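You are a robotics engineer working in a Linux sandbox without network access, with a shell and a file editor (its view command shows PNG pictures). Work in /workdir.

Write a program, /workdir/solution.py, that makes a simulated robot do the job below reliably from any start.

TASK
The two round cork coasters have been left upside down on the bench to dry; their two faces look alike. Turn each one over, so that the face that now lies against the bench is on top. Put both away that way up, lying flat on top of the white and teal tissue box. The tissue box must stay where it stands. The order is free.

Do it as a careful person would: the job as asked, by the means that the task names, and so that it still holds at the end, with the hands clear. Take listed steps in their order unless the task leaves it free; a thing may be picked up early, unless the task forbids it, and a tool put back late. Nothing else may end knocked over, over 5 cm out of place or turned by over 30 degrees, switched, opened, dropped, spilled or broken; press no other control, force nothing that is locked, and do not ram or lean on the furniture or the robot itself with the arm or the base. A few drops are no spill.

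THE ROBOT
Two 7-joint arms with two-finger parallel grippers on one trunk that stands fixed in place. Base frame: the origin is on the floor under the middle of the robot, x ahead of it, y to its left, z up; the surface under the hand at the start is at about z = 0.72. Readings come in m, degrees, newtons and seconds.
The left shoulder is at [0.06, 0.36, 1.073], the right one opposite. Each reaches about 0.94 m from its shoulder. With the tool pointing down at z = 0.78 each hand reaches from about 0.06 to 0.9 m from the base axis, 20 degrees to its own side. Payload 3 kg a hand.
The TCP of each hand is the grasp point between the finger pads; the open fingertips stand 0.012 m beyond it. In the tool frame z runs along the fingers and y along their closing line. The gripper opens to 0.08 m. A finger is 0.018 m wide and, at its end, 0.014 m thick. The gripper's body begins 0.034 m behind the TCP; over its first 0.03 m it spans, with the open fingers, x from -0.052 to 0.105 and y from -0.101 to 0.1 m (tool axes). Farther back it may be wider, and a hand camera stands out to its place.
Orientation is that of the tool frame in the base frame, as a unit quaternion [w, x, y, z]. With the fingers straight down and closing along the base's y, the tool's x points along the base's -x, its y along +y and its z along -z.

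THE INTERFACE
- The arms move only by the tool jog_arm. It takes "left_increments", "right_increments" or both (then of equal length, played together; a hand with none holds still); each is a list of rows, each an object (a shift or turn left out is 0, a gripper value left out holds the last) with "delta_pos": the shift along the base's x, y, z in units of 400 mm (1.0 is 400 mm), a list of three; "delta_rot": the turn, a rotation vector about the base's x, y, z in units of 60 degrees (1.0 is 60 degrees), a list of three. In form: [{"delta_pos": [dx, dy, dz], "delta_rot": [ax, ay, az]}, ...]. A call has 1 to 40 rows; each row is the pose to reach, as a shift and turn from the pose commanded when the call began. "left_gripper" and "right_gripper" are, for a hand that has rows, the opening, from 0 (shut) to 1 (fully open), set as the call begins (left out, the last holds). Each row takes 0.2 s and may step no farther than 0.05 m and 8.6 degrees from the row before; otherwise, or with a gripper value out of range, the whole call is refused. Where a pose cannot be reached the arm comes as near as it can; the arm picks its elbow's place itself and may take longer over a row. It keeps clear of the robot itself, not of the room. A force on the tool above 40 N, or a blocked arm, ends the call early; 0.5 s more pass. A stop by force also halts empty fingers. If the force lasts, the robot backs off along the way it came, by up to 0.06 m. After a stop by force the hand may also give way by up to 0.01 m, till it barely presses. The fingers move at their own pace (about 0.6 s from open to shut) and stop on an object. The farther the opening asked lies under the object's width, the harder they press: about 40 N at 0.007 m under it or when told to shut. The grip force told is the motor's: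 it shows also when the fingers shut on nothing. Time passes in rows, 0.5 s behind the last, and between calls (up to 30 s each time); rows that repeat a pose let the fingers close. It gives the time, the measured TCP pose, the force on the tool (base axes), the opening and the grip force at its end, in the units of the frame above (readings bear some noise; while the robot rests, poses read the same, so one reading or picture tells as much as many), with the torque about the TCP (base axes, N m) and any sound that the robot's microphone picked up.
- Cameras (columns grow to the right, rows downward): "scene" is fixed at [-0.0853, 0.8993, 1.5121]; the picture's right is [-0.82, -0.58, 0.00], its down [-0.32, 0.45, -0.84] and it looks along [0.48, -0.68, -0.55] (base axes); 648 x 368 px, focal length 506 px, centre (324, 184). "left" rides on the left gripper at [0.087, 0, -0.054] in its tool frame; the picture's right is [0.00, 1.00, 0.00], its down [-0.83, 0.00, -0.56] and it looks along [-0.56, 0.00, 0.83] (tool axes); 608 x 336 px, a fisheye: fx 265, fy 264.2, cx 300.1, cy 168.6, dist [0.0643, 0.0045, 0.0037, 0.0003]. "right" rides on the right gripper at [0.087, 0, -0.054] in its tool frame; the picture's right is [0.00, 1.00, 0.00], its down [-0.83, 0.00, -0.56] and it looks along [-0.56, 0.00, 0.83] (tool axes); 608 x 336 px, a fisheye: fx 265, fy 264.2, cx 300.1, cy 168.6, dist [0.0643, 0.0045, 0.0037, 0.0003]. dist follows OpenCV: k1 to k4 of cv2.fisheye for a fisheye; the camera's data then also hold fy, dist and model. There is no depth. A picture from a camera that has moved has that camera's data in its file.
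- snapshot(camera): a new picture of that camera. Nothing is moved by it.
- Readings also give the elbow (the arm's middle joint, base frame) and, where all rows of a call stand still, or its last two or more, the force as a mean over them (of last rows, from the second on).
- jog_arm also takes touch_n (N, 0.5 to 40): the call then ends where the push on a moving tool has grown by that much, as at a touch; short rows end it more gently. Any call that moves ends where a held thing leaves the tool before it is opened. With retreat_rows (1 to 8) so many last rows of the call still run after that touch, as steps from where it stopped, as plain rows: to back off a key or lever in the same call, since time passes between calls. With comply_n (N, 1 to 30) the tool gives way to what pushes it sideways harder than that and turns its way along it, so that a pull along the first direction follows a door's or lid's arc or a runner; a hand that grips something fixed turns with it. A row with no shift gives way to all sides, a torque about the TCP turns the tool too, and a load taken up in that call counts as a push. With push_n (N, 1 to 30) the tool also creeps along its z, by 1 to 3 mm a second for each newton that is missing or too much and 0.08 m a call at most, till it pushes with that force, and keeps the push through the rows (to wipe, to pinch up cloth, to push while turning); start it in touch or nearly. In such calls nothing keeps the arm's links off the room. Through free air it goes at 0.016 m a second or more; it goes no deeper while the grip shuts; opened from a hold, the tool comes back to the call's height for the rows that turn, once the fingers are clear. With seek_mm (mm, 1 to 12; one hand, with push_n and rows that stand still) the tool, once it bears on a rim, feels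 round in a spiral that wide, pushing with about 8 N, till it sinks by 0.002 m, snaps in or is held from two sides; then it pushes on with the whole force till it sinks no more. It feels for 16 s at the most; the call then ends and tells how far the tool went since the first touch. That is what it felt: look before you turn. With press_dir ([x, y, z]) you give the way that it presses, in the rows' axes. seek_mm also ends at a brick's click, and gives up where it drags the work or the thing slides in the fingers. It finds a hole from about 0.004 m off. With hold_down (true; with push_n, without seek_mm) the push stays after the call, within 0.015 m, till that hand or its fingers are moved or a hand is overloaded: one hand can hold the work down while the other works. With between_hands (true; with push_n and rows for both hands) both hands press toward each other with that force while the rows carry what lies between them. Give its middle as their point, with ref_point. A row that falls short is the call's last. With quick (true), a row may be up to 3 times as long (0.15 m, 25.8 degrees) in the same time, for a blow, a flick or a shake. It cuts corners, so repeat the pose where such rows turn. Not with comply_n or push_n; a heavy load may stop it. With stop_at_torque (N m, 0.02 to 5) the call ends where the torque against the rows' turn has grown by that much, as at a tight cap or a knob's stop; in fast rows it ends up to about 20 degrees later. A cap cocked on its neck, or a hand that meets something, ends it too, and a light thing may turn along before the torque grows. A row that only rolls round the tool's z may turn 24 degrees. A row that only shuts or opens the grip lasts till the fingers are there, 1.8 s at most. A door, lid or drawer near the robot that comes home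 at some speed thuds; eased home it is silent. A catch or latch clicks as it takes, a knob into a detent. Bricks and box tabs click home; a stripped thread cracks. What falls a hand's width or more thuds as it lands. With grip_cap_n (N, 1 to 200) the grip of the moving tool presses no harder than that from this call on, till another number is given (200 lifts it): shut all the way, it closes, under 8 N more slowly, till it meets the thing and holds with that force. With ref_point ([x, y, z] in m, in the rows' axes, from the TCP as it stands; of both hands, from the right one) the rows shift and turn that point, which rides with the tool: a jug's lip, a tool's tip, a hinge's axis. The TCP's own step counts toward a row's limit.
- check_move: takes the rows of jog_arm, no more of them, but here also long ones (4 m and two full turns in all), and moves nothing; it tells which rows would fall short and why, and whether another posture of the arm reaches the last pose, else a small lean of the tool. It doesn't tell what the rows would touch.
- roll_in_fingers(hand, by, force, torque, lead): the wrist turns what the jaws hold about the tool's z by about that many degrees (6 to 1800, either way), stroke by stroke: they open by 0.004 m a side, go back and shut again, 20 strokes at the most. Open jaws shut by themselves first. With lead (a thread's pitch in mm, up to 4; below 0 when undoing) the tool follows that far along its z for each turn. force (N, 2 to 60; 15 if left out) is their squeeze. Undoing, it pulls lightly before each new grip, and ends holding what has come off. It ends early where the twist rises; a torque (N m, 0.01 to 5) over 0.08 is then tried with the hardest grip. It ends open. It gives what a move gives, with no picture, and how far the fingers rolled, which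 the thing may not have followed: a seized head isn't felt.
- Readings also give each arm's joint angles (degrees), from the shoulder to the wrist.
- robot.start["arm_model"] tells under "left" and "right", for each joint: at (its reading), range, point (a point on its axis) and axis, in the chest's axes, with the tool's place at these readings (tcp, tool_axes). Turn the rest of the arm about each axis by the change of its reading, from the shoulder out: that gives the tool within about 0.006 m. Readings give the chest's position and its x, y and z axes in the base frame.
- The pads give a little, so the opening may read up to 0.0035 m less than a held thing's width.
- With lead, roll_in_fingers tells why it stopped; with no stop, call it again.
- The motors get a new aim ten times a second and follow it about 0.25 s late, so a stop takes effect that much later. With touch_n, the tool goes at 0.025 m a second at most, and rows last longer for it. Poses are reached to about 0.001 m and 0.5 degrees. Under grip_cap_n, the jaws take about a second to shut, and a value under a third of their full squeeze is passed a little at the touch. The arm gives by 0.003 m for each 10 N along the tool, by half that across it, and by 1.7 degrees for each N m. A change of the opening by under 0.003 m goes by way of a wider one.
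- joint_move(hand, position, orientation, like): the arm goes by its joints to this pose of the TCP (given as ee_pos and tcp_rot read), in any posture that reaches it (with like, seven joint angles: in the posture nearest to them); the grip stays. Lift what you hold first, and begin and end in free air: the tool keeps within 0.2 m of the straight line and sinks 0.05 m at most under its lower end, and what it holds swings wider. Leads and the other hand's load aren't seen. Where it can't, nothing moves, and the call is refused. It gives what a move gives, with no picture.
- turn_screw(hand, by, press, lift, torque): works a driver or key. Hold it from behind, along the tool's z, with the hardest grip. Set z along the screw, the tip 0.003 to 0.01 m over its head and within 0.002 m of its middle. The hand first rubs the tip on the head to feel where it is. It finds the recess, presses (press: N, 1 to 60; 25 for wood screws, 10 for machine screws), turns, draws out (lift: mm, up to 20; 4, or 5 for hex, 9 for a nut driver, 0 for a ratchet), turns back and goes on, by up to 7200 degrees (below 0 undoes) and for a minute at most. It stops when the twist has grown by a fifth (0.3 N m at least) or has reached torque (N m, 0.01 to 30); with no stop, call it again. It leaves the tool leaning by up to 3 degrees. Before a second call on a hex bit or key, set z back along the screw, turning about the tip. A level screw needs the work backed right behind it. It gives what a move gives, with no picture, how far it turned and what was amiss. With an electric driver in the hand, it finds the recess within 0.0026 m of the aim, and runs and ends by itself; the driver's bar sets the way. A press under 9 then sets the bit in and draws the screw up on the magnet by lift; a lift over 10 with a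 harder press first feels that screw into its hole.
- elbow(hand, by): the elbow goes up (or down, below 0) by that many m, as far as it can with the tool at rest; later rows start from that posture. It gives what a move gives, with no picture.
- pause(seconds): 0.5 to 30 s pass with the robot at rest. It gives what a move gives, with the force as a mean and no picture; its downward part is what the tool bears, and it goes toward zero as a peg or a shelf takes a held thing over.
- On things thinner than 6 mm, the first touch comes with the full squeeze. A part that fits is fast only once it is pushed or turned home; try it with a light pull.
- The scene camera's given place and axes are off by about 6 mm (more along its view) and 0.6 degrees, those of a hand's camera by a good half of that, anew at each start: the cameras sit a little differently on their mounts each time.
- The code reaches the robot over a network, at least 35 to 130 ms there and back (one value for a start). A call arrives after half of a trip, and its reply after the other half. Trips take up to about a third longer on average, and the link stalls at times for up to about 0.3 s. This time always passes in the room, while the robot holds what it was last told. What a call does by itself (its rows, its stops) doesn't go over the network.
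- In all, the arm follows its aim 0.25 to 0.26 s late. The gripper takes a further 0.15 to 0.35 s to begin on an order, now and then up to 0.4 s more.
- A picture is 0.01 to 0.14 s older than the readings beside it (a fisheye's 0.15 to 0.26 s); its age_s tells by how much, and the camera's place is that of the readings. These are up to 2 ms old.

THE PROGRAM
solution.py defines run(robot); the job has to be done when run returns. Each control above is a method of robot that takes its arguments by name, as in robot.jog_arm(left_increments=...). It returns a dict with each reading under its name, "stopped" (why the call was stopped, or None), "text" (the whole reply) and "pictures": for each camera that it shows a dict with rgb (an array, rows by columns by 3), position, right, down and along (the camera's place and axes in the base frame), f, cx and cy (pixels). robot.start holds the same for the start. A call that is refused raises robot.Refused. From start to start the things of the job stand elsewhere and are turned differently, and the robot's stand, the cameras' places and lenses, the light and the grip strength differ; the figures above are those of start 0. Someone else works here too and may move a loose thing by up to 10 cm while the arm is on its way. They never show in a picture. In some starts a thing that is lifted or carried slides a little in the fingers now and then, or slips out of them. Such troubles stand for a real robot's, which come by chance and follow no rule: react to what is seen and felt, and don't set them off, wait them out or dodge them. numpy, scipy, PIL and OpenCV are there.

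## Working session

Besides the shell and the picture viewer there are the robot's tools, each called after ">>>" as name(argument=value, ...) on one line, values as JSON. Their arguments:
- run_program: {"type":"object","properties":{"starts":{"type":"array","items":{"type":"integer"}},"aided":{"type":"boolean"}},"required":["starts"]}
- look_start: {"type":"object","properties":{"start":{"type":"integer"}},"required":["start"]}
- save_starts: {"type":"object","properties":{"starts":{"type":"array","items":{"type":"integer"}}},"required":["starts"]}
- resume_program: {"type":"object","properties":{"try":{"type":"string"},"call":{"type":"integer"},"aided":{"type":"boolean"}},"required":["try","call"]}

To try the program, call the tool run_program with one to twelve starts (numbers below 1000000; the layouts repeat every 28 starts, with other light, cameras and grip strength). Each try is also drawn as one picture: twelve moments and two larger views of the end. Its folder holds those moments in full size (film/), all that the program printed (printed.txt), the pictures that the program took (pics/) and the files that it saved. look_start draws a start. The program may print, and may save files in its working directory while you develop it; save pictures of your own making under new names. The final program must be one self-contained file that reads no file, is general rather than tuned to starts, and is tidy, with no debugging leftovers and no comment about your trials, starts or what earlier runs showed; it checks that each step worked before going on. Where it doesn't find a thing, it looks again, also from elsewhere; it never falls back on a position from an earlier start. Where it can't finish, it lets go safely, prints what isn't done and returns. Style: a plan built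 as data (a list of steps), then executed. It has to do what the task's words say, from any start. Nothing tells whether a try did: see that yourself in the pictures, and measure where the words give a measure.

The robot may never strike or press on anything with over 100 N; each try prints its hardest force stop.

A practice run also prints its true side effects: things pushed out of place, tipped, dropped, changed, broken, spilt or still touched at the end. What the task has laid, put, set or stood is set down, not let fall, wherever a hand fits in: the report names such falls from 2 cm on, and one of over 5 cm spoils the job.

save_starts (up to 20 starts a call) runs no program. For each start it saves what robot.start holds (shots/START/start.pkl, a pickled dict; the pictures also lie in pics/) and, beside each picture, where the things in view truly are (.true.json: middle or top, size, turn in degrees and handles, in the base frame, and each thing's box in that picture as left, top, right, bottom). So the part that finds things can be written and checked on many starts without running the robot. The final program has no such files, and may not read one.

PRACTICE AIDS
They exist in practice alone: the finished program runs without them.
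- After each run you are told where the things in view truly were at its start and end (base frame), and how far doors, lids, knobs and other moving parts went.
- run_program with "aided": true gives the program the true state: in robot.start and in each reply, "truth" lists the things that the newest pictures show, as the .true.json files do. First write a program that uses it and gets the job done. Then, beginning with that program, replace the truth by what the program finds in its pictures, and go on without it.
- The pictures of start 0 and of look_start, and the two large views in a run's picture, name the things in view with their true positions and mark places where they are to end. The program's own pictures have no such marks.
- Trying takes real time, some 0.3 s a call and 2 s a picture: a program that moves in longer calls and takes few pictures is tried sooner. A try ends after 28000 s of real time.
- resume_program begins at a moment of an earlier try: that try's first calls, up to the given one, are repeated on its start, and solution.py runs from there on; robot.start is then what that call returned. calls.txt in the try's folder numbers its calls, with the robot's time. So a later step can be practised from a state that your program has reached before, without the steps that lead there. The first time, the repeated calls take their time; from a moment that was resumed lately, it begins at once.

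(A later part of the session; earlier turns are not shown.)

```bash
cd /workdir; wc -l dev/main.py; sed -n 1,420p dev/main.py
```

```text
941 dev/main.py
"""Turn two cork coasters over and lay them side by side on the tissue box.

A coaster is too wide for the jaws and too thin to be picked off the bench. So it is slid out
over the bench's front edge, pinched from the side, rolled over by the wrist, laid on the
box's edge and slid home. Each round looks at the scene, builds a list of the steps that are
still needed and runs it; a step that fails its check starts the next round.

Lengths are in m and angles in degrees. A heading is an angle about the base's z axis.
"""
from dataclasses import dataclass
from itertools import permutations, product

import cv2
import numpy as np
from scipy.optimize import least_squares
from scipy.spatial.transform import Rotation

# The things of the job.
RADIUS, THICK = 0.05, 0.006
BOX_SIZE, BOX_HEIGHT = np.array([0.232, 0.118]), 0.072
FIELD, FIELD_SHIFT = np.array([0.2285, 0.094]), 0.005   # the white field on the box's top
NOMINAL_BENCH = 0.72

# The robot.
CAMERA = np.array([0.087, 0, -0.054])                   # in the tool frame
FINGERTIP, JAW_SPAN = 0.012, 0.08
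TWIST_RANGE = {"left": (-190, 100), "right": (-100, 190)}
PARKING = {"left": (0.58, 0.46), "right": (0.58, -0.46)}
PARKED_JOINTS = [-11, 15, 0, 103, 0, 88, -11]           # elbow up, wrist unwound
CROSSING = (0.55, 0.08)                                 # keeps the leaning left wrist off its shoulder
ROW_TIME = 0.2

# The way of working.
ROUNDS = 12
SLOT_OFFSET = 0.056                                     # from the box's middle, along its length
PINCH_DEPTH, LAY_DEPTH = 0.016, 0.022                   # a coaster's middle, inside a ledge
PINCH_LANES = np.arange(-0.25, -0.035, 0.005)           # the y at which the left hand can pinch
SIDE_LEAN = 70                                          # of a hand that pinches, from straight down
HELD = (0, 0, 0.033)                                    # a freshly pinched coaster's middle, tool frame
SKIM = 0.002                                            # between pushing fingertips and the surface
RUN_UP = 0.010                                          # between them and the rim as they come down
# Viewpoints for a search: hand, the camera's xy, its height over the bench, the tool's lean back.
BOX_VIEWS = [("left", (0.53, 0.32), 0.40, 26), ("left", (0.58, 0.15), 0.40, 12),
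             ("left", (0.55, 0.50), 0.40, 20)]
EDGE_VIEWS = [("right", (0.53, -0.15), 0.36, 30), ("right", (0.56, -0.28), 0.30, 34)]
BENCH_VIEWS = [("right", (0.55, -0.10), 0.34, 15), ("right", (0.45, -0.10), 0.34, 25),
               ("right", (0.55, -0.40), 0.34, 12), ("left", (0.50, 0.12), 0.36, 22),
               ("left", (0.62, 0.20), 0.36, 5), ("left", (0.52, 0.48), 0.36, 20)]


class Setback(Exception):
    """A step did not work out, so the scene has to be looked at anew."""


# ---------------------------------------------------------------------------------- geometry

def unit(heading):
    return np.stack([np.cos(np.radians(heading)), np.sin(np.radians(heading))], axis=-1)


def heading_of(vector):
    return np.degrees(np.arctan2(vector[1], vector[0]))


def frame(heading):
    return unit(np.array([heading, heading + 90]))


def distance(a, b):
    return np.linalg.norm(np.subtract(a, b), axis=-1)


def lattice(middle, half, step):
    halves = np.broadcast_to(half, 2)
    xs, ys = (m + np.arange(-h, h + step / 2, step) for m, h in zip(middle, halves))
    return np.dstack(np.meshgrid(xs, ys, indexing="ij"))


def make_pose(point, yaw, lean=0, toward=0, of=(0, 0, 0)):
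    """The pose [x, y, z, yaw, lean_x, lean_y] that puts the tool's point `of` at `point`.

    The tool points down, is twisted by yaw, and then leans its tip toward a heading. Yaw is
    not wrapped, so a straight line between two poses also says which way the wrist winds.
    """
    pose = np.array([*point, yaw, *(lean * unit(toward))], float)
    pose[:3] -= attitude(pose).apply(of)
    return pose


def attitude(pose):
    swing = Rotation.from_rotvec([pose[5], -pose[4], 0], degrees=True)
    return swing * Rotation.from_euler("yz", [180, pose[3]], degrees=True)


def side_pose(point, heading, camera_left=True, of=(0, 0, 0)):
    """A pose with one finger above the other, pointing along a heading and a little down."""
    return make_pose(point, heading - (90 if camera_left else 270), SIDE_LEAN, heading, of)


def shifted(pose, xy=(0, 0), z=0):
    return pose + [*xy, z, 0, 0, 0]


def lean_of(pose):
    return np.hypot(*pose[4:])


def block(*spans):
    return np.array(list(product(*(np.linspace(a, b, int((b - a) / 0.018) + 2) for a, b in spans))))


def fingers(opening):
    inner = opening * JAW_SPAN / 2
    one = np.vstack([block((-0.009, 0.009), (inner, inner + 0.014), (-0.008, FINGERTIP)),
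                     block((-0.012, 0.012), (inner, inner + 0.028), (-0.034, -0.022))])
    return np.vstack([one, one * [1, -1, 1]])


HAND_BODY = np.vstack([block((-0.025, 0.025), (-0.103, 0.103), (-0.085, -0.034)),
                       block((-0.053, 0.108), (-0.022, 0.022), (-0.075, -0.040))])


def swept(points, start, end):
    """Where points of the tool get to on the straight way between two poses."""
    poses = np.linspace(start, end, int(distance(start[:3], end[:3]) / 0.015) + 2)
    if np.allclose(start[3:], end[3:]):
        return (poses[:, None, :3] + attitude(start).apply(points)).reshape(-1, 3)
    return np.vstack([pose[:3] + attitude(pose).apply(points) for pose in poses])


@dataclass
class Ledge:
    """An edge that a coaster can overhang, and the heading at which the hand comes to it."""
    point: np.ndarray
    inward: float
    z: float
    approach: float

    def depth(self, xy):
        return (xy - self.point) @ unit(self.inward)

    def spot(self, near, depth):
        return near + (depth - self.depth(near)) * unit(self.inward)


@dataclass
class Box:
    xy: np.ndarray
    yaw: float
    top: float

    def outside(self, xy):
        """How far points lie outside the outline (negative inside)."""
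        beyond = np.abs((xy - self.xy) @ frame(self.yaw).T) - BOX_SIZE / 2
        return np.linalg.norm(np.maximum(beyond, 0), axis=-1) + np.minimum(beyond.max(-1), 0)

    def clearance(self, points):
        return np.maximum(self.outside(points[:, :2]), points[:, 2] - self.top).min()

    def slots(self):
        return [self.xy + side * SLOT_OFFSET * unit(self.yaw) for side in (1, -1)]

    def ledge(self, best_approach):
        """The side of the top that faces most nearly against a heading."""
        quarters = round((best_approach - self.yaw) / 90)
        inward = self.yaw + 90 * quarters
        point = self.xy - BOX_SIZE[quarters % 2] / 2 * unit(inward)
        return Ledge(point, inward, self.top, np.clip(inward, best_approach - 22, best_approach + 22))


@dataclass(eq=False)
class Coaster:
    xy: np.ndarray
    on_box: bool
    turned: bool = False


@dataclass
class Push:
    """One straight push at a coaster's rim, from the pose where the fingers come down."""
    hand: str
    opening: float
    start: np.ndarray
    end: np.ndarray
    goal: np.ndarray


# ------------------------------------------------------------------------------------ seeing

class View:
    """A hand camera's picture, read at points of the room."""

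    def __init__(self, picture, shift):
        self.picture = picture
        self.axes = np.array([picture[k] for k in ("right", "down", "along")], float)
        self.place = np.array(picture["position"], float) + shift @ self.axes
        self.rgb = np.asarray(picture["rgb"], np.float32)

    def sample_at(self, points):
        """The colours at a grid of points, and which of the points are in the picture."""
        pic = self.picture
        q = (points - self.place) @ self.axes.T
        off_axis = np.maximum(np.hypot(q[..., 0], q[..., 1]), 1e-9)
        angle = np.arctan2(off_axis, q[..., 2])
        spread = angle * np.polyval([*pic["dist"][::-1], 1.0], angle ** 2) / off_axis
        u = (pic["cx"] + pic["f"] * q[..., 0] * spread).astype(np.float32)
        v = (pic["cy"] + pic["fy"] * q[..., 1] * spread).astype(np.float32)
        rows, cols = self.rgb.shape[:2]
        seen = (angle < 1.08) & (u > 1) & (u < cols - 2) & (v > 1) & (v < rows - 2)
        return cv2.remap(self.rgb, u, v, cv2.INTER_LINEAR), seen

    def sample(self, xy, z):
        return self.sample_at(np.dstack([xy, np.broadcast_to(z, xy.shape[:2])]))


@dataclass
class Sighting:
    """A fitted outline: its scale against the true size, and the share of it that was seen."""
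    xy: np.ndarray
    scale: float
    share: float
    yaw: float = 0.0


def warmth(rgb):
    return np.log((rgb[..., 0] + 4) / (rgb[..., 2] + 4))


def tealness(rgb):
    return np.log((np.minimum(rgb[..., 1], 1.1 * rgb[..., 2]) + 6) / (rgb[..., 0] + 6))


def rise(image, axis, gap):
    return np.roll(image, -gap, axis) - np.roll(image, gap, axis)


def fit_disc(view, middle, z):
    """Fit a circle to the rim of a coaster whose top is near `middle` at height z."""
    rays, radius = unit(np.arange(0, 360, 4)), RADIUS
    for reach in (0.018, 0.009):
        radii = radius + np.arange(-reach, reach, 0.0004)
        side_shows = rays @ (view.place[:2] - middle) > RADIUS
        rgb, seen = view.sample(middle + rays[:, None] * radii[:, None], z - THICK * side_shows[:, None])
        tone = cv2.blur(rgb[..., 0] - rgb[..., 2], (10, 1)) / (rgb[:, :5, 0].mean(1, keepdims=True) + 4)
        fall = tone[:, :-10] - tone[:, 10:]
        good = seen.all(1) & (fall.max(1) > 0.1)
        if good.sum() < 25:
            return None
        rim = (middle + rays * (radii[fall.argmax(1) + 5, None] - 0.0002))[good]
        fit = least_squares(lambda c: np.append(distance(rim, c[:2]) - c[2], 0.3 * (c[2] - RADIUS)),
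                            [*middle, radius], loss="cauchy", f_scale=0.001)
        middle, radius = fit.x[:2], fit.x[2]
    return Sighting(middle, radius / RADIUS, np.sum(np.abs(fit.fun[:-1]) < 0.0015) / len(rays))


def find_discs(view, z, middle, half):
    """All coasters in an area that have their top at height z."""
    step = 0.002
    xy = lattice(middle, half, step)
    rgb, seen = view.sample(xy, z)
    if not seen.any():
        return []
    tone = warmth(cv2.GaussianBlur(rgb, (0, 0), 1))
    cork = (seen & (tone > np.percentile(tone[seen], 40) + 0.27)).astype(np.float32)
    radii = distance(lattice((0, 0), RADIUS + 0.014, step), 0)
    inner, outer = radii < RADIUS - 0.003, (radii > RADIUS + 0.004) & (radii < RADIUS + 0.014)
    kernel = inner / inner.sum() - 0.7 * outer / outer.sum()
    score = cv2.filter2D(cork, -1, kernel, borderType=cv2.BORDER_CONSTANT)
    found = []
    while score.max() > 0.4:
        peak = xy[np.unravel_index(score.argmax(), score.shape)]
        score[distance(xy, peak) < 0.025] = 0
        disc = fit_disc(view, peak, z)
        if disc and abs(disc.scale - 1) < 0.08 and disc.share > 0.45:
            if all(distance(disc.xy, other.xy) > 0.012 for other in found):
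                found.append(disc)
    return sorted(found, key=lambda disc: -disc.share)


def grain(view, middle, z):
    """The cork's fine pattern, which tells one face of a coaster from the other."""
    rgb, _ = view.sample(lattice(middle, 0.042, 0.0005), z)
    grey = np.log(rgb.mean(2) + 3)
    return cv2.GaussianBlur(grey, (0, 0), 1.5) - cv2.GaussianBlur(grey, (0, 0), 5)


def likeness(a, b):
    """The best correlation of two grains over all turns and small shifts."""
    centre = (len(a) / 2, len(a) / 2)
    turned = (cv2.warpAffine(a, cv2.getRotationMatrix2D(centre, angle, 1), a.shape) for angle in range(0, 360, 2))
    return max(cv2.matchTemplate(b[16:-16, 16:-16], t[26:-26, 26:-26], cv2.TM_CCOEFF_NORMED).max() for t in turned)


def find_teal(view, z, middle, half):
    """The middle of the largest crowd of teal in an area, or None."""
    xy = lattice(middle, half, 0.003)
    rgb, seen = view.sample(xy, z)
    tone = tealness(rgb)
    bright = seen & (rgb[..., 0] >= np.percentile(rgb[..., 0][seen], 90))
    teal = seen & (tone > np.median(tone[bright]) + 0.3)
    crowd = cv2.blur(teal.astype(np.float32), (50, 50))
    if crowd.max() < 0.03:
        return None
    peak = xy[np.unravel_index(crowd.argmax(), crowd.shape)]
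    return np.percentile(xy[teal & (distance(xy, peak) < 0.2)], (2, 98), axis=0).mean(0)


def fit_box(view, z, near):
    """Find the box's top by the white field on it: first on a grid, then along its border."""
    step = 0.003
    local = lattice((0, 0), 0.2, step)
    along, across = np.round(FIELD / step / 2).astype(int)
    tries = []
    for yaw in range(0, 180, 2):
        xy = near + local @ frame(yaw)
        rgb, seen = view.sample(xy, z)
        white = np.log(rgb[..., 0] + 8)
        ends = cv2.blur(np.clip(rise(white, 0, 1), -0.5, 0.5) * seen, (2 * across, 1))
        sides = cv2.blur(np.clip(rise(white, 1, 1), -0.5, 0.5) * seen, (1, 2 * along))
        score = (np.roll(ends, along, 0) - np.roll(ends, -along, 0)
                 + np.roll(sides, across, 1) - np.roll(sides, -across, 1))
        tries.append((score.max(), yaw, xy[np.unravel_index(score.argmax(), score.shape)].copy()))
    _, yaw, middle = max(tries)

    normals = np.repeat([(1, 0), (-1, 0), (0, 1), (0, -1)], 30, axis=0)
    border = (normals + normals[:, ::-1] * np.tile(np.linspace(-0.9, 0.9, 30), 4)[:, None]) * FIELD / 2
    outward = np.arange(-0.008, 0.008, 0.0004)
    rgb, seen = view.sample(middle + (border[:, None] + normals[:, None] * outward[:, None]) @ frame(yaw), z)
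    red = cv2.blur(rgb[..., 0], (3, 1))
    fall = (red[:, :-6] - red[:, 6:]) / (red.max(1, keepdims=True) + 4)
    good = seen.all(1) & (fall.max(1) > 0.15)
    points = middle + (border + normals * outward[fall.argmax(1) + 3, None]) @ frame(yaw)

    def misfit(p):
        off = (((points - p[:2]) @ frame(p[2]).T - border * p[3]) * normals).sum(1)
        return np.append(off[good], 0.05 * (p[3] - 1))

    fit = least_squares(misfit, [*middle, yaw, 1.0], loss="cauchy", f_scale=0.0007, x_scale=[1, 1, 500, 10])
    middle, yaw, scale = fit.x[:2], fit.x[2], fit.x[3]
    band = lattice((0, FIELD[1] / 2 + 0.009), (0.1, 0.003), 0.002)
    teal = [np.median(tealness(view.sample(middle + side * band @ frame(yaw), z)[0])) for side in (1, -1)]
    middle = middle + np.sign(teal[0] - teal[1]) * FIELD_SHIFT * unit(yaw + 90)
    return Sighting(middle, scale, np.sum(np.abs(fit.fun[:-1]) < 0.0015) / len(border), yaw)


def find_edge(view, z, middle, half):
    """The bench's front edge in an area: the innermost long, straight step in colour."""
    local = lattice((0, 0), half, 0.001)
    tries = []
    for yaw in np.arange(-6, 6.1, 0.5):
        xy = middle + local @ frame(yaw)
        rgb, seen = view.sample(xy, z)
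        step = np.linalg.norm(rise(np.log(cv2.blur(rgb, (5, 1)) + 8), 0, 2), axis=2)
        score = np.percentile(step * (seen & np.roll(seen, 2, 0) & np.roll(seen, -2, 0)), 40, axis=1)
        score[:2] = score[-2:] = 0
        tries.append((score.max(), yaw, score, xy.mean(1)))
    top, yaw, score, points = max(tries)
    if top <= 2.5 * np.median(score):
        return None
    last = np.flatnonzero(score > 0.5 * top)[-1]
    rows = np.arange(max(last - 5, 0), min(last + 2, len(score)))
    return Ledge(points[rows[score[rows].argmax()]], yaw, z, yaw)


def same_print(first, second, box):
    """How well the lettering on the box's top agrees between two pictures, stripes left out."""
    xy = box.xy + lattice((0, 0), BOX_SIZE / 2 - 0.004, 0.001) @ frame(box.yaw)
    usable, tones = distance(xy, second.place[:2]) < 0.2, []
    for view in (first, second):
        rgb, seen = view.sample(xy, box.top)
        cork = warmth(rgb) > np.median(warmth(rgb)[seen]) + 0.3
        usable &= seen & ~cv2.dilate(cork.astype(np.uint8), np.ones((7, 7))).astype(bool)
        tones.append(cv2.GaussianBlur(tealness(rgb), (0, 0), 3))
    if usable.sum() < 1000:
        return 0
    letters = [(tone - (tone * usable).sum(0) / np.maximum(usable.sum(0), 1))[usable] for tone in tones]
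    return np.corrcoef(letters)[0, 1]


def held_middle(view, pose):
    """The held coaster's middle in the tool frame, or None.

    The hand's camera lies in the coaster's plane and sees it as a bar, whose two ends are
    tangents to its rim.
    """
    turn = attitude(pose)
    camera = turn.inv().apply(view.place - pose[:3])
    bearings = np.radians(np.arange(-2, 72, 0.2))
    rays = np.stack([-np.sin(bearings), 0 * bearings, np.cos(bearings)], axis=1)
    points = camera * [1, 0, 1] + 0.1 * rays[:, None] + np.linspace(-0.001, 0.001, 5)[:, None] * [0, 1, 0]
    rgb, seen = view.sample_at(pose[:3] + points @ turn.as_matrix().T)
    bearings, tone = bearings[seen.all(1)], cv2.blur(warmth(rgb.mean(1, keepdims=True)), (1, 3))[seen.all(1), 0]
    inside = np.abs(bearings - np.radians(45)) < 0.2
    off_bar = tone < np.median(tone[inside]) - 0.3
    far, near = bearings[off_bar & (bearings < 0.7)], bearings[off_bar & (bearings > 0.9)]
    if not (len(far) and len(near)):
        return None
    half, mean = (near[0] - far[-1]) / 2, (near[0] + far[-1]) / 2
    return camera * [1, 0, 1] + RADIUS / np.sin(half) * np.array([-np.sin(mean), 0, np.cos(mean)])


# ------------------------------------------------------------------------------------ moving

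class Arm:
    """One arm with its gripper and camera."""

    def __init__(self, robot, hand):
        self.robot, self.hand, self.reading = robot, hand, robot.start
        self.shoulder = np.add(robot.start["chest position"], robot.start["arm_model"][hand]["point"][0])
        self.aim = self.measured(0)
        self.camera_shift = np.zeros(3)
        self.calibrated = False

    def read(self, name):
        return self.reading[f"{self.hand}_{name}"]

    def measured(self, near_yaw):
        turn = Rotation.from_quat(np.roll(self.read("tcp_rot"), -1))
        tip = turn.apply([0, 0, 1])
        pose = make_pose(self.read("ee_pos"), near_yaw, np.degrees(np.arccos(np.clip(-tip[2], -1, 1))), heading_of(tip))
```

```bash
cd /workdir; sed -n 420,900p dev/main.py
```

```text
        pose = make_pose(self.read("ee_pos"), near_yaw, np.degrees(np.arccos(np.clip(-tip[2], -1, 1))), heading_of(tip))
        pose[3] -= (attitude(pose).inv() * turn).as_rotvec(degrees=True)[2]
        return pose

    def bearing(self, xy):
        return heading_of(xy[:2] - self.shoulder[:2])

    def reaches(self, pose):
        """Whether a pose with the tool roughly down is within the arm's length and twist."""
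        tip = attitude(pose).apply([0, 0, 1])
        flange = pose[:3] - 0.207 * tip - self.shoulder
        along = flange @ tip
        low, high = TWIST_RANGE[self.hand]
        return (np.hypot(along, distance(flange, along * tip) - 0.088) < 0.69
                and low < pose[3] - self.bearing(pose) < high)

    def play(self, path, opening=None, touch=None):
        """Send poses as rows. Returns why the robot stopped early, or None."""
        options = {f"{self.hand}_gripper": opening, "touch_n": touch}
        options = {name: value for name, value in options.items() if value is not None}
        while path:
            rows = []
            for pose in path[:40]:
                turn = (attitude(pose) * attitude(self.aim).inv()).as_rotvec(degrees=True)
                if np.linalg.norm(turn) > 160:
                    break
                rows.append({"delta_pos": ((pose - self.aim)[:3] / 0.4).tolist(), "delta_rot": (turn / 60).tolist()})
            self.reading = self.robot.jog_arm(**{f"{self.hand}_increments": rows}, **options)
            last, path = path[len(rows) - 1], path[len(rows):]
            stopped = self.reading["stopped"] or ("out of reach" if "out of reach" in self.reading["text"] else None)
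            self.aim = self.measured((self.aim[3] + last[3]) / 2) if stopped else last
            if stopped:
                return stopped
        return None

    def path(self, poses, speed):
        """Rows along straight lines through the poses; fast stretches ease in and out."""
        path = []
        for a, b in zip([self.aim, *poses], poses):
            turn = abs(b[3] - a[3]) + distance(a[4:], b[4:])
            count = int(np.ceil(max(distance(a[:3], b[:3]) / speed, turn / 40) / ROW_TIME - 1e-6))
            steps = [0.3, 0.7, *[1] * (count - 1), 0.6, 0.3, 0.1] if count and speed > 0.05 else [1] * count
            path += [a + (b - a) * share for share in np.cumsum(steps) / max(sum(steps), 1)]
        return path + [poses[-1]] * 2

    def go(self, *poses, speed=0.2, opening=None, touch=None):
        """Move through the poses and make sure that the last one is reached."""
        goal = poses[-1]
        for way, tolerance in ((poses, 0.005 if speed > 0.05 else 0.002), ([goal], 0.006)):
            stopped = self.play(self.path(way, speed), opening, touch)
            if stopped:
                raise Setback(f"the {self.hand} arm was stopped ({stopped})")
            now = self.measured(goal[3])
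            if distance(now[:3], goal[:3]) < tolerance and distance(now[3:], goal[3:]) < 3:
                return
            self.aim = now
        raise Setback(f"the {self.hand} arm fell short of its pose")

    def go_by_joints(self, pose, joints):
        self.reading = self.robot.joint_move(hand=self.hand, position=pose[:3].tolist(), like=joints,
                                             orientation=np.roll(attitude(pose).as_quat(), 1).tolist())
        self.aim = self.measured(pose[3])
        if self.reading["stopped"] or distance(self.aim[:3], pose[:3]) > 0.01:
            raise Setback(f"the {self.hand} arm did not get to its pose")
        self.aim = pose

    def feel(self, pose, speed, touch):
        """Move toward a pose; returns whether the tool touched something on the way."""
        return self.play(self.path([pose], speed), touch=touch) is not None

    def grip(self, opening):
        self.play([self.aim] * 5, opening)

    def holds_coaster(self):
        return 0.002 < self.read("grip_width") < 0.009

    def view(self):
        return View(self.robot.snapshot(camera=self.hand)["pictures"][self.hand], self.camera_shift)


# ----------------------------------------------------------------------------------- the job

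class Job:
    """What is known of the scene, and the steps that a plan is made of."""

    def __init__(self, robot):
        self.arms = {hand: Arm(robot, hand) for hand in ("left", "right")}
        self.bench, self.bench_felt = NOMINAL_BENCH, False
        self.edge = self.box = self.box_view = None
        self.coasters = []
        self.first_faces = []       # the grains that were on top at the start
        self.bad_starts = []        # pushes that did not work are not tried again

    # ---- plans

    def survey_plan(self):
        plan = []
        if self.edge is None:
            plan += [(self.find_bench_edge,)]
        if not self.bench_felt:
            plan += [(self.feel_bench,)]
        return plan + [(self.find_box,), (self.find_coasters,), (self.check_faces,)]

    def work_plan(self):
        """The steps that are still needed; none when every coaster in sight is put away."""
        plan = []
        for coaster, slot in self.assign_slots():
            if not (coaster.on_box and coaster.turned):
                plan += [(self.sight, coaster), (self.bring_near_ledge, coaster), (self.bring_over_ledge, coaster),
                         (self.pinch, coaster), (self.lift, coaster)]
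                plan += [] if coaster.turned else [(self.turn_over, coaster)]
                plan += [(self.lay_on_box, coaster, slot)]
            elif distance(coaster.xy, slot) < 0.006:
                continue
            plan += [(self.sight, coaster), (self.slide, coaster, slot, 0.003)]
        return plan

    def assign_slots(self):
        """Pair coasters with their places on the box, so that the first leaves room for the second."""
        order = sorted(self.coasters, key=lambda c: (not c.on_box, not c.turned, c.xy[1]))

        def cost(slots):
            blocked = not all(c.on_box and c.turned for c in order) and distance(slots[0], self.landing(slots[1])) < 0.11
            return blocked + sum(distance(c.xy, slot) for c, slot in zip(order, slots) if c.on_box)

        return list(zip(order, min(permutations(self.box.slots()), key=cost)))

    # ---- places

    def surface(self, coaster):
        return self.bench + BOX_HEIGHT * coaster.on_box

    def ledge(self, on_box):
        return self.box.ledge(self.arms["left"].bearing(self.box.xy) + 82) if on_box else self.edge

    def landing(self, slot):
        return self.ledge(True).spot(slot + 0.15 * (slot - self.box.xy), LAY_DEPTH)

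    def others(self, coaster):
        return [c for c in self.coasters if c is not coaster and c.on_box == coaster.on_box]

    def free_lane(self, coaster):
        """The nearest place at the bench's edge with room to pinch and roll a coaster."""
        def cost(y):
            way = np.array([self.edge.spot(np.array([self.edge.point[0], y]), d) for d in (0.016, 0.06, 0.11)])
            short = max(0, 0.15 - self.box.outside(way).min())
            short += sum(max(0, 0.115 - distance(way, c.xy).min()) for c in self.coasters
                         if c is not coaster and not c.on_box)
            return abs(y - coaster.xy[1]) + 20 * short
        return np.array([self.edge.point[0], min(PINCH_LANES, key=cost)])

    # ---- getting about

    def travel(self, arm, pose, opening=None):
        """Go to a pose over the top of everything on the bench."""
        sideways = [lean_of(p) > 35 for p in (arm.aim, pose)]
        level = self.bench + BOX_HEIGHT + (0.11 if any(sideways) else 0.045)
        up, over = (shifted(p, z=max(0, level - p[2])) for p in (arm.aim, pose))
        if sideways[0] != sideways[1] and abs(up[1] - over[1]) > 0.25:
            arm.go(up, make_pose((*CROSSING, self.bench + 0.24), -60), over, pose, opening=opening)
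        else:
            arm.go(up, over, pose, opening=opening)

    def park(self, hand):
        arm, pose = self.arms[hand], make_pose((*PARKING[hand], self.bench + 0.32), 0, 25, 180)
        if not np.allclose(arm.aim, pose, atol=0.03):
            if arm.aim[2] < self.bench + 0.2:
                arm.go(shifted(arm.aim, z=self.bench + 0.22 - arm.aim[2]))
            arm.go_by_joints(pose, PARKED_JOINTS)

    def use(self, hand):
        self.park("left" if hand == "right" else "right")
        return self.arms[hand]

    def look_from(self, hand, xy, height, back, yaw=0):
        """A picture from over a point, or from as near to it as the arm gets."""
        arm = self.use(hand)
        pose = make_pose((*xy, self.bench + height), yaw, back, yaw + 180, of=CAMERA)
        for _ in range(40):
            if not arm.reaches(pose):
                pose = shifted(pose, -0.01 * unit(arm.bearing(pose)))
        if distance(arm.aim[:3], pose[:3]) > 0.008 or distance(arm.aim[3:], pose[3:]) > 3:
            self.travel(arm, pose, opening=1)
        return arm.view()

    def look_at_coaster(self, coaster, yaw=0):
        hand = "left" if coaster.on_box or coaster.xy[1] > 0.15 else "right"
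        height = 0.2 + BOX_HEIGHT * coaster.on_box
        return self.look_from(hand, coaster.xy - 0.03 * unit(yaw), height, 20, yaw)

    def look_at_box(self, xy, yaw=0):
        return self.look_from("left", xy, BOX_HEIGHT + 0.3, 24, yaw)

    # ---- survey steps

    def find_bench_edge(self):
        for hand, xy, height, back in EDGE_VIEWS:
            view = self.look_from(hand, xy, height, back)
            self.edge = find_edge(view, self.bench, np.add(xy, (-0.09, 0)), (0.15, 0.15))
            if self.edge:
                return
        raise Setback("the bench's edge is not in sight")

    def feel_bench(self):
        """Touch a bare part of the bench to learn its height."""
        arm = self.use("right")
        discs = find_discs(arm.view(), self.bench + THICK, self.edge.point + (0.15, 0), (0.25, 0.35))
        spots = [self.edge.spot(np.array([self.edge.point[0], y]), 0.1) for y in (-0.1, -0.2, -0.3)]
        spot = max(spots, key=lambda s: min((distance(s, disc.xy) for disc in discs), default=0))
        above = make_pose((*spot, self.bench + 0.015), 0, of=(0, 0, FINGERTIP))
        self.travel(arm, shifted(above, z=0.02), opening=0)
        if not arm.feel(above, 0.015, 3) and not arm.feel(shifted(above, z=-0.035), 0.004, 2):
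            raise Setback("the bench was not felt")
        self.bench = self.edge.z = arm.aim[2] - FINGERTIP
        self.bench_felt = True
        arm.go(shifted(arm.aim, z=0.03))

    def calibrate(self, arm, views, sightings, z):
        """Correct the camera's mount from one thing seen twice, the hand twisted in between."""
        (first, second), (a, b) = views, sightings
        twist = (second.axes.T @ first.axes)[:2, :2]
        off = np.linalg.solve(twist - np.eye(2), a.xy - b.xy)
        lift = (first.place[2] - z) * (2 / (a.scale + b.scale) - 1)
        slant = (a.xy - first.place[:2]) / (first.place[2] - z)
        error = np.array([*(off - lift * slant), lift])
        if np.linalg.norm(error) > 0.02:
            raise Setback("two pictures of one thing disagree")
        arm.camera_shift = arm.camera_shift + first.axes @ error
        arm.calibrated = True

    def find_box(self):
        arm, top = self.arms["left"], self.bench + BOX_HEIGHT
        for near in self.box_guesses():
            view = self.look_at_box(near)
            seen = fit_box(view, top, near)
            if seen.share < 0.5 or abs(seen.scale - 1) > 0.05:
                continue
            if not arm.calibrated:
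                yaws = (-90, 0)
                views = [self.look_at_box(seen.xy, yaw) for yaw in yaws]
                self.calibrate(arm, views, [fit_box(v, top, seen.xy) for v in views], top)
                view = View(views[1].picture, arm.camera_shift)
                seen = fit_box(view, top, seen.xy)
            self.box, self.box_view = Box(seen.xy, seen.yaw, top), view
            return
        raise Setback("the tissue box is not in sight")

    def box_guesses(self):
        if self.box:
            yield self.box.xy
        for hand, xy, height, back in BOX_VIEWS:
            near = find_teal(self.look_from(hand, xy, height, back), self.bench + BOX_HEIGHT, xy, (0.3, 0.4))
            if near is not None:
                yield near

    def find_coasters(self):
        discs = find_discs(self.box_view, self.box.top + THICK, self.box.xy, 0.2)
        self.coasters = [Coaster(disc.xy, True) for disc in discs if self.box.outside(disc.xy) < 0][:2]
        for hand, xy, height, back in BENCH_VIEWS:
            if len(self.coasters) == 2:
                return
            view = self.look_from(hand, xy, height, back)
            for disc in find_discs(view, self.bench + THICK, np.add(xy, (0.08, 0)), (0.3, 0.35)):
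                lies_on_bench = self.box.outside(disc.xy) > 0.03 and self.edge.depth(disc.xy) > -0.01
                if lies_on_bench and len(self.coasters) < 2:
                    if all(c.on_box or distance(c.xy, disc.xy) > 0.025 for c in self.coasters):
                        self.coasters.append(Coaster(disc.xy, False))
        if len(self.coasters) < 2 and not self.first_faces:
            raise Setback("the two coasters are not both in sight")

    def check_faces(self):
        """Look at each coaster closely and tell by its grain whether it is turned over."""
        arm = self.arms["right"]
        if not arm.calibrated:
            nearest = min(self.coasters, key=lambda c: c.xy[1])
            z = self.surface(nearest) + THICK
            views = [self.look_at_coaster(nearest, yaw) for yaw in (90, 0)]
            sightings = [fit_disc(view, nearest.xy, z) for view in views]
            if not all(sightings):
                raise Setback("a coaster is no longer where it was")
            self.calibrate(arm, views, sightings, z)
        faces = []
        for coaster in sorted(self.coasters, key=lambda c: -c.xy[1]):
            faces.append(grain(self.sight(coaster), coaster.xy, self.surface(coaster) + THICK))
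            if self.first_faces:
                coaster.turned = max(likeness(first, faces[-1]) for first in self.first_faces) < 0.5
        self.first_faces = self.first_faces or faces

    # ---- work steps

    def sight(self, coaster):
        """Measure a coaster's place from close by."""
        view = self.look_at_coaster(coaster)
        discs = find_discs(view, self.surface(coaster) + THICK, coaster.xy, 0.19)
        discs.sort(key=lambda disc: distance(disc.xy, coaster.xy))
        if not discs or distance(discs[0].xy, coaster.xy) > 0.03:
            raise Setback("a coaster is not where it should be")
        if any(all(distance(disc.xy, c.xy) > 0.03 for c in self.others(coaster)) for disc in discs[1:]):
            raise Setback("the other coaster has been moved")
        coaster.xy = discs[0].xy
        return view

    def confirm(self, arm, coaster):
        """Make sure, with the hand about to touch it, that a coaster has stayed in its place."""
        disc = fit_disc(arm.view(), coaster.xy, self.surface(coaster) + THICK)
        if not disc or disc.share < 0.2 or distance(disc.xy, coaster.xy) > 0.008:
            raise Setback("a coaster has been moved")

    def bring_near_ledge(self, coaster):
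        """Slide a coaster on the bench into a free lane, and measure the edge there."""
        if coaster.on_box:
            return
        depth = np.clip(self.edge.depth(coaster.xy), 0.03, 0.11)
        self.slide(coaster, self.edge.spot(self.free_lane(coaster), depth), 0.016)
        view = self.look_from("right", self.edge.spot(coaster.xy, 0.04), 0.2, 25)
        edge = find_edge(view, self.bench, self.edge.spot(coaster.xy, 0), (0.025, 0.15))
        if edge is None:
            self.edge = None
            raise Setback("the bench's edge is not where it seemed")
        self.edge = edge

    def bring_over_ledge(self, coaster):
        self.slide(coaster, self.ledge(coaster.on_box).spot(coaster.xy, PINCH_DEPTH), 0.005)

    def slide(self, coaster, target, tolerance):
        """Push a coaster to a place on its surface, looking at it after each push."""
        for _ in range(8):
            if distance(coaster.xy, target) < tolerance:
                return
            self.push(coaster, self.choose_push(coaster, target))
            self.sight(coaster)
        raise Setback("a coaster does not get to its place")

    def choose_push(self, coaster, target):
        """A push straight to the target, else the first of two, else one that gets nearer."""
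        direct = self.plan_push(coaster, coaster.xy, target)
        if direct:
            return direct
        stops = [coaster.xy + length * unit(h) for length in (0.03, 0.06, 0.11) for h in range(0, 360, 15)]
        stops.sort(key=lambda stop: distance(stop, coaster.xy) + distance(stop, target))
        firsts = []
        for first in filter(None, (self.plan_push(coaster, coaster.xy, stop) for stop in stops)):
            if self.plan_push(coaster, first.goal, target):
                return first
            firsts.append(first)
        if not firsts:
            raise Setback("there is no room to push a coaster")
        return min(firsts, key=lambda push: distance(push.goal, target))

    def plan_push(self, coaster, origin, goal):
        """The handiest way to push a coaster along a line without touching anything else.

        Two spread fingers centre the coaster between them. Shut fingers, with the hand
        lengthwise, need less room at the sides.
        """
        if not self.way_is_free(coaster, origin, goal):
            return None
        heading = heading_of(goal - origin)
        spread = [(0.6, 0.0523, side, lean, 180) for lean in (0, 10, 20, 30) for side in (180, 0)]
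        shut = [(0, 0.064, side, lean, 90) for lean in (0, 14, -14) for side in (90, -90)]
        hands = ("left", "right") if coaster.on_box else ("right", "left")
        for stances, hand in product((spread, shut), hands):
            for (opening, standoff, side, lean, toward), wind in product(stances, (0, -360, 360)):
                z = self.surface(coaster) + SKIM + 0.003 + 0.006 * abs(np.sin(np.radians(lean)))
                z += THICK * self.lies_on_other(coaster, origin)
                end = make_pose((*(goal - standoff * unit(heading)), z), heading + side + wind, lean,
                                heading + toward, of=(0, 0, FINGERTIP - 0.003))
                push = Push(hand, opening, shifted(end, origin - goal - RUN_UP * unit(heading)), end, goal)
                if self.hand_fits(coaster, push):
                    return push
        return None

    def lies_on_other(self, coaster, xy):
        return any(distance(xy, c.xy) < 2 * RADIUS - 0.004 for c in self.others(coaster))

    def way_is_free(self, coaster, origin, goal):
        """Whether a coaster keeps clear of edges and neighbours, or at least gets no nearer."""
        way = np.linspace(origin, goal, 20)
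        rooms = [distance(way, c.xy) - 2 * RADIUS - 0.004 for c in self.others(coaster)]
        if coaster.on_box:
            rooms += [-self.box.outside(way) - 0.012]
        else:
            rooms += [self.box.outside(way) - RADIUS - 0.008, self.edge.depth(way) - 0.012]
        return all(room.min() > min(room[0], 0) - 0.0005 for room in rooms)

    def hand_fits(self, coaster, push):
        arm, surface = self.arms[push.hand], self.surface(coaster)
        if not (arm.reaches(push.start) and arm.reaches(push.end)):
            return False
        if any(distance(push.start[:3], bad[:3]) < 0.015 and distance(push.start[3:], bad[3:]) < 25
               for bad in self.bad_starts):
            return False
        body, tips = (swept(part, push.start, push.end) for part in (HAND_BODY, fingers(push.opening)))
        low = tips[tips[:, 2] < surface + THICK + 0.001, :2]
        return (body[:, 2].min() > surface + 0.015 and self.box.clearance(body) > 0.01
                and (coaster.on_box or self.box.clearance(tips) > 0.006)
                and all((distance(low, c.xy) > RADIUS + 0.004).all() for c in self.others(coaster)))

    def push(self, coaster, push):
        arm = self.use(push.hand)
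        self.travel(arm, shifted(push.start, z=0.03), push.opening)
        self.confirm(arm, coaster)
        self.bad_starts.append(push.start)
        arm.go(push.start, speed=0.015, touch=4)
        self.confirm(arm, coaster)
        arm.go(push.end, speed=0.025, touch=5)
        self.bad_starts.pop()
        back = shifted(push.end, 0.005 * unit(heading_of(push.start - push.end)), 0.001)
        arm.go(back, shifted(back, z=0.012), speed=0.03)
        coaster.xy = push.goal

    def pinch(self, coaster):
        """Take the overhanging rim between the fingers; the lower one tips the coaster up."""
        arm, ledge = self.use("left"), self.ledge(coaster.on_box)
        ahead = unit(ledge.approach)
        tcp = coaster.xy - 0.02 * ahead
        room = 0.004 + 0.009 * abs(np.sin(np.radians(ledge.approach - ledge.inward)))
        tcp = tcp - max(0, ledge.depth(tcp) + room) * ahead
        pose = side_pose((*tcp, ledge.z + 0.0337), ledge.approach, camera_left=coaster.turned)
        self.travel(arm, shifted(pose, -0.045 * ahead, 0.06), opening=1)
        arm.go(shifted(pose, -0.045 * ahead), speed=0.08)
        self.confirm(arm, coaster)
        arm.go(pose, speed=0.02, touch=4)
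        self.confirm(arm, coaster)
        arm.grip(0)
        self.check_hold()

    def check_hold(self):
        if not self.arms["left"].holds_coaster():
            raise Setback("there is no coaster in the fingers")

    def lift(self, coaster):
        """Raise the coaster, bringing it in over the surface at once."""
        arm = self.arms["left"]
        ahead = unit(self.ledge(coaster.on_box).approach)
        arm.go(shifted(arm.aim, 0.028 * ahead, 0.015), shifted(arm.aim, 0.04 * ahead, 0.06),
               shifted(arm.aim, 0.08 * ahead, 0.075), speed=0.08)
        self.check_hold()

    def turn_over(self, coaster):
        arm = self.arms["left"]
        arm.go(arm.aim + [0, 0, 0, 180, 0, 0])
        self.check_hold()
        coaster.turned = True

    def lay_on_box(self, coaster, slot):
        coaster.xy = self.lay(self.ledge(True), self.landing(slot))
        coaster.on_box = True

    def lay(self, ledge, near):
        """Set the held coaster's far rim down inside a ledge and let the lower finger lower it."""
        arm = self.arms["left"]
        camera_left = arm.aim[3] - heading_of(arm.aim[4:]) > -180
        pitch = np.radians(90 - SIDE_LEAN)
        middle = (*ledge.spot(near, LAY_DEPTH), ledge.z + RADIUS * np.sin(pitch) + THICK / 2 + 0.001)
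        hover = shifted(side_pose(middle, ledge.approach, camera_left, of=HELD), z=0.025)
        if self.box.clearance(swept(np.vstack([HAND_BODY, fingers(0)]), arm.aim, hover)) > 0.012:
            arm.go(shifted(arm.aim, z=max(0, hover[2] - arm.aim[2])), hover, speed=0.15)
        else:
            self.travel(arm, hover)
        arm.go(shifted(hover, z=-0.014), speed=0.04)
        self.check_hold()
        view = arm.view()
        if ledge is not self.edge and same_print(self.box_view, view, self.box) < 0.3:
            raise Setback("the tissue box is not where it was")
        held = held_middle(view, arm.aim)
        pose = side_pose(middle, ledge.approach, camera_left, of=HELD if held is None else held)
        arm.go(shifted(pose, z=0.006), speed=0.03)
        arm.feel(pose, 0.008, 2)
        for opening in (0.3, 0.6, 1):
            arm.play([arm.aim] * 2, opening)
        self.back_out(arm)
        return ledge.spot(near, LAY_DEPTH - 0.007)

    def back_out(self, arm):
        """Draw open fingers away from an overhanging coaster."""
        lower = shifted(arm.aim, z=-0.006)
        arm.go(lower, shifted(lower, -0.045 * unit(heading_of(lower[4:]))), speed=0.04)

    # ---- after a setback
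```

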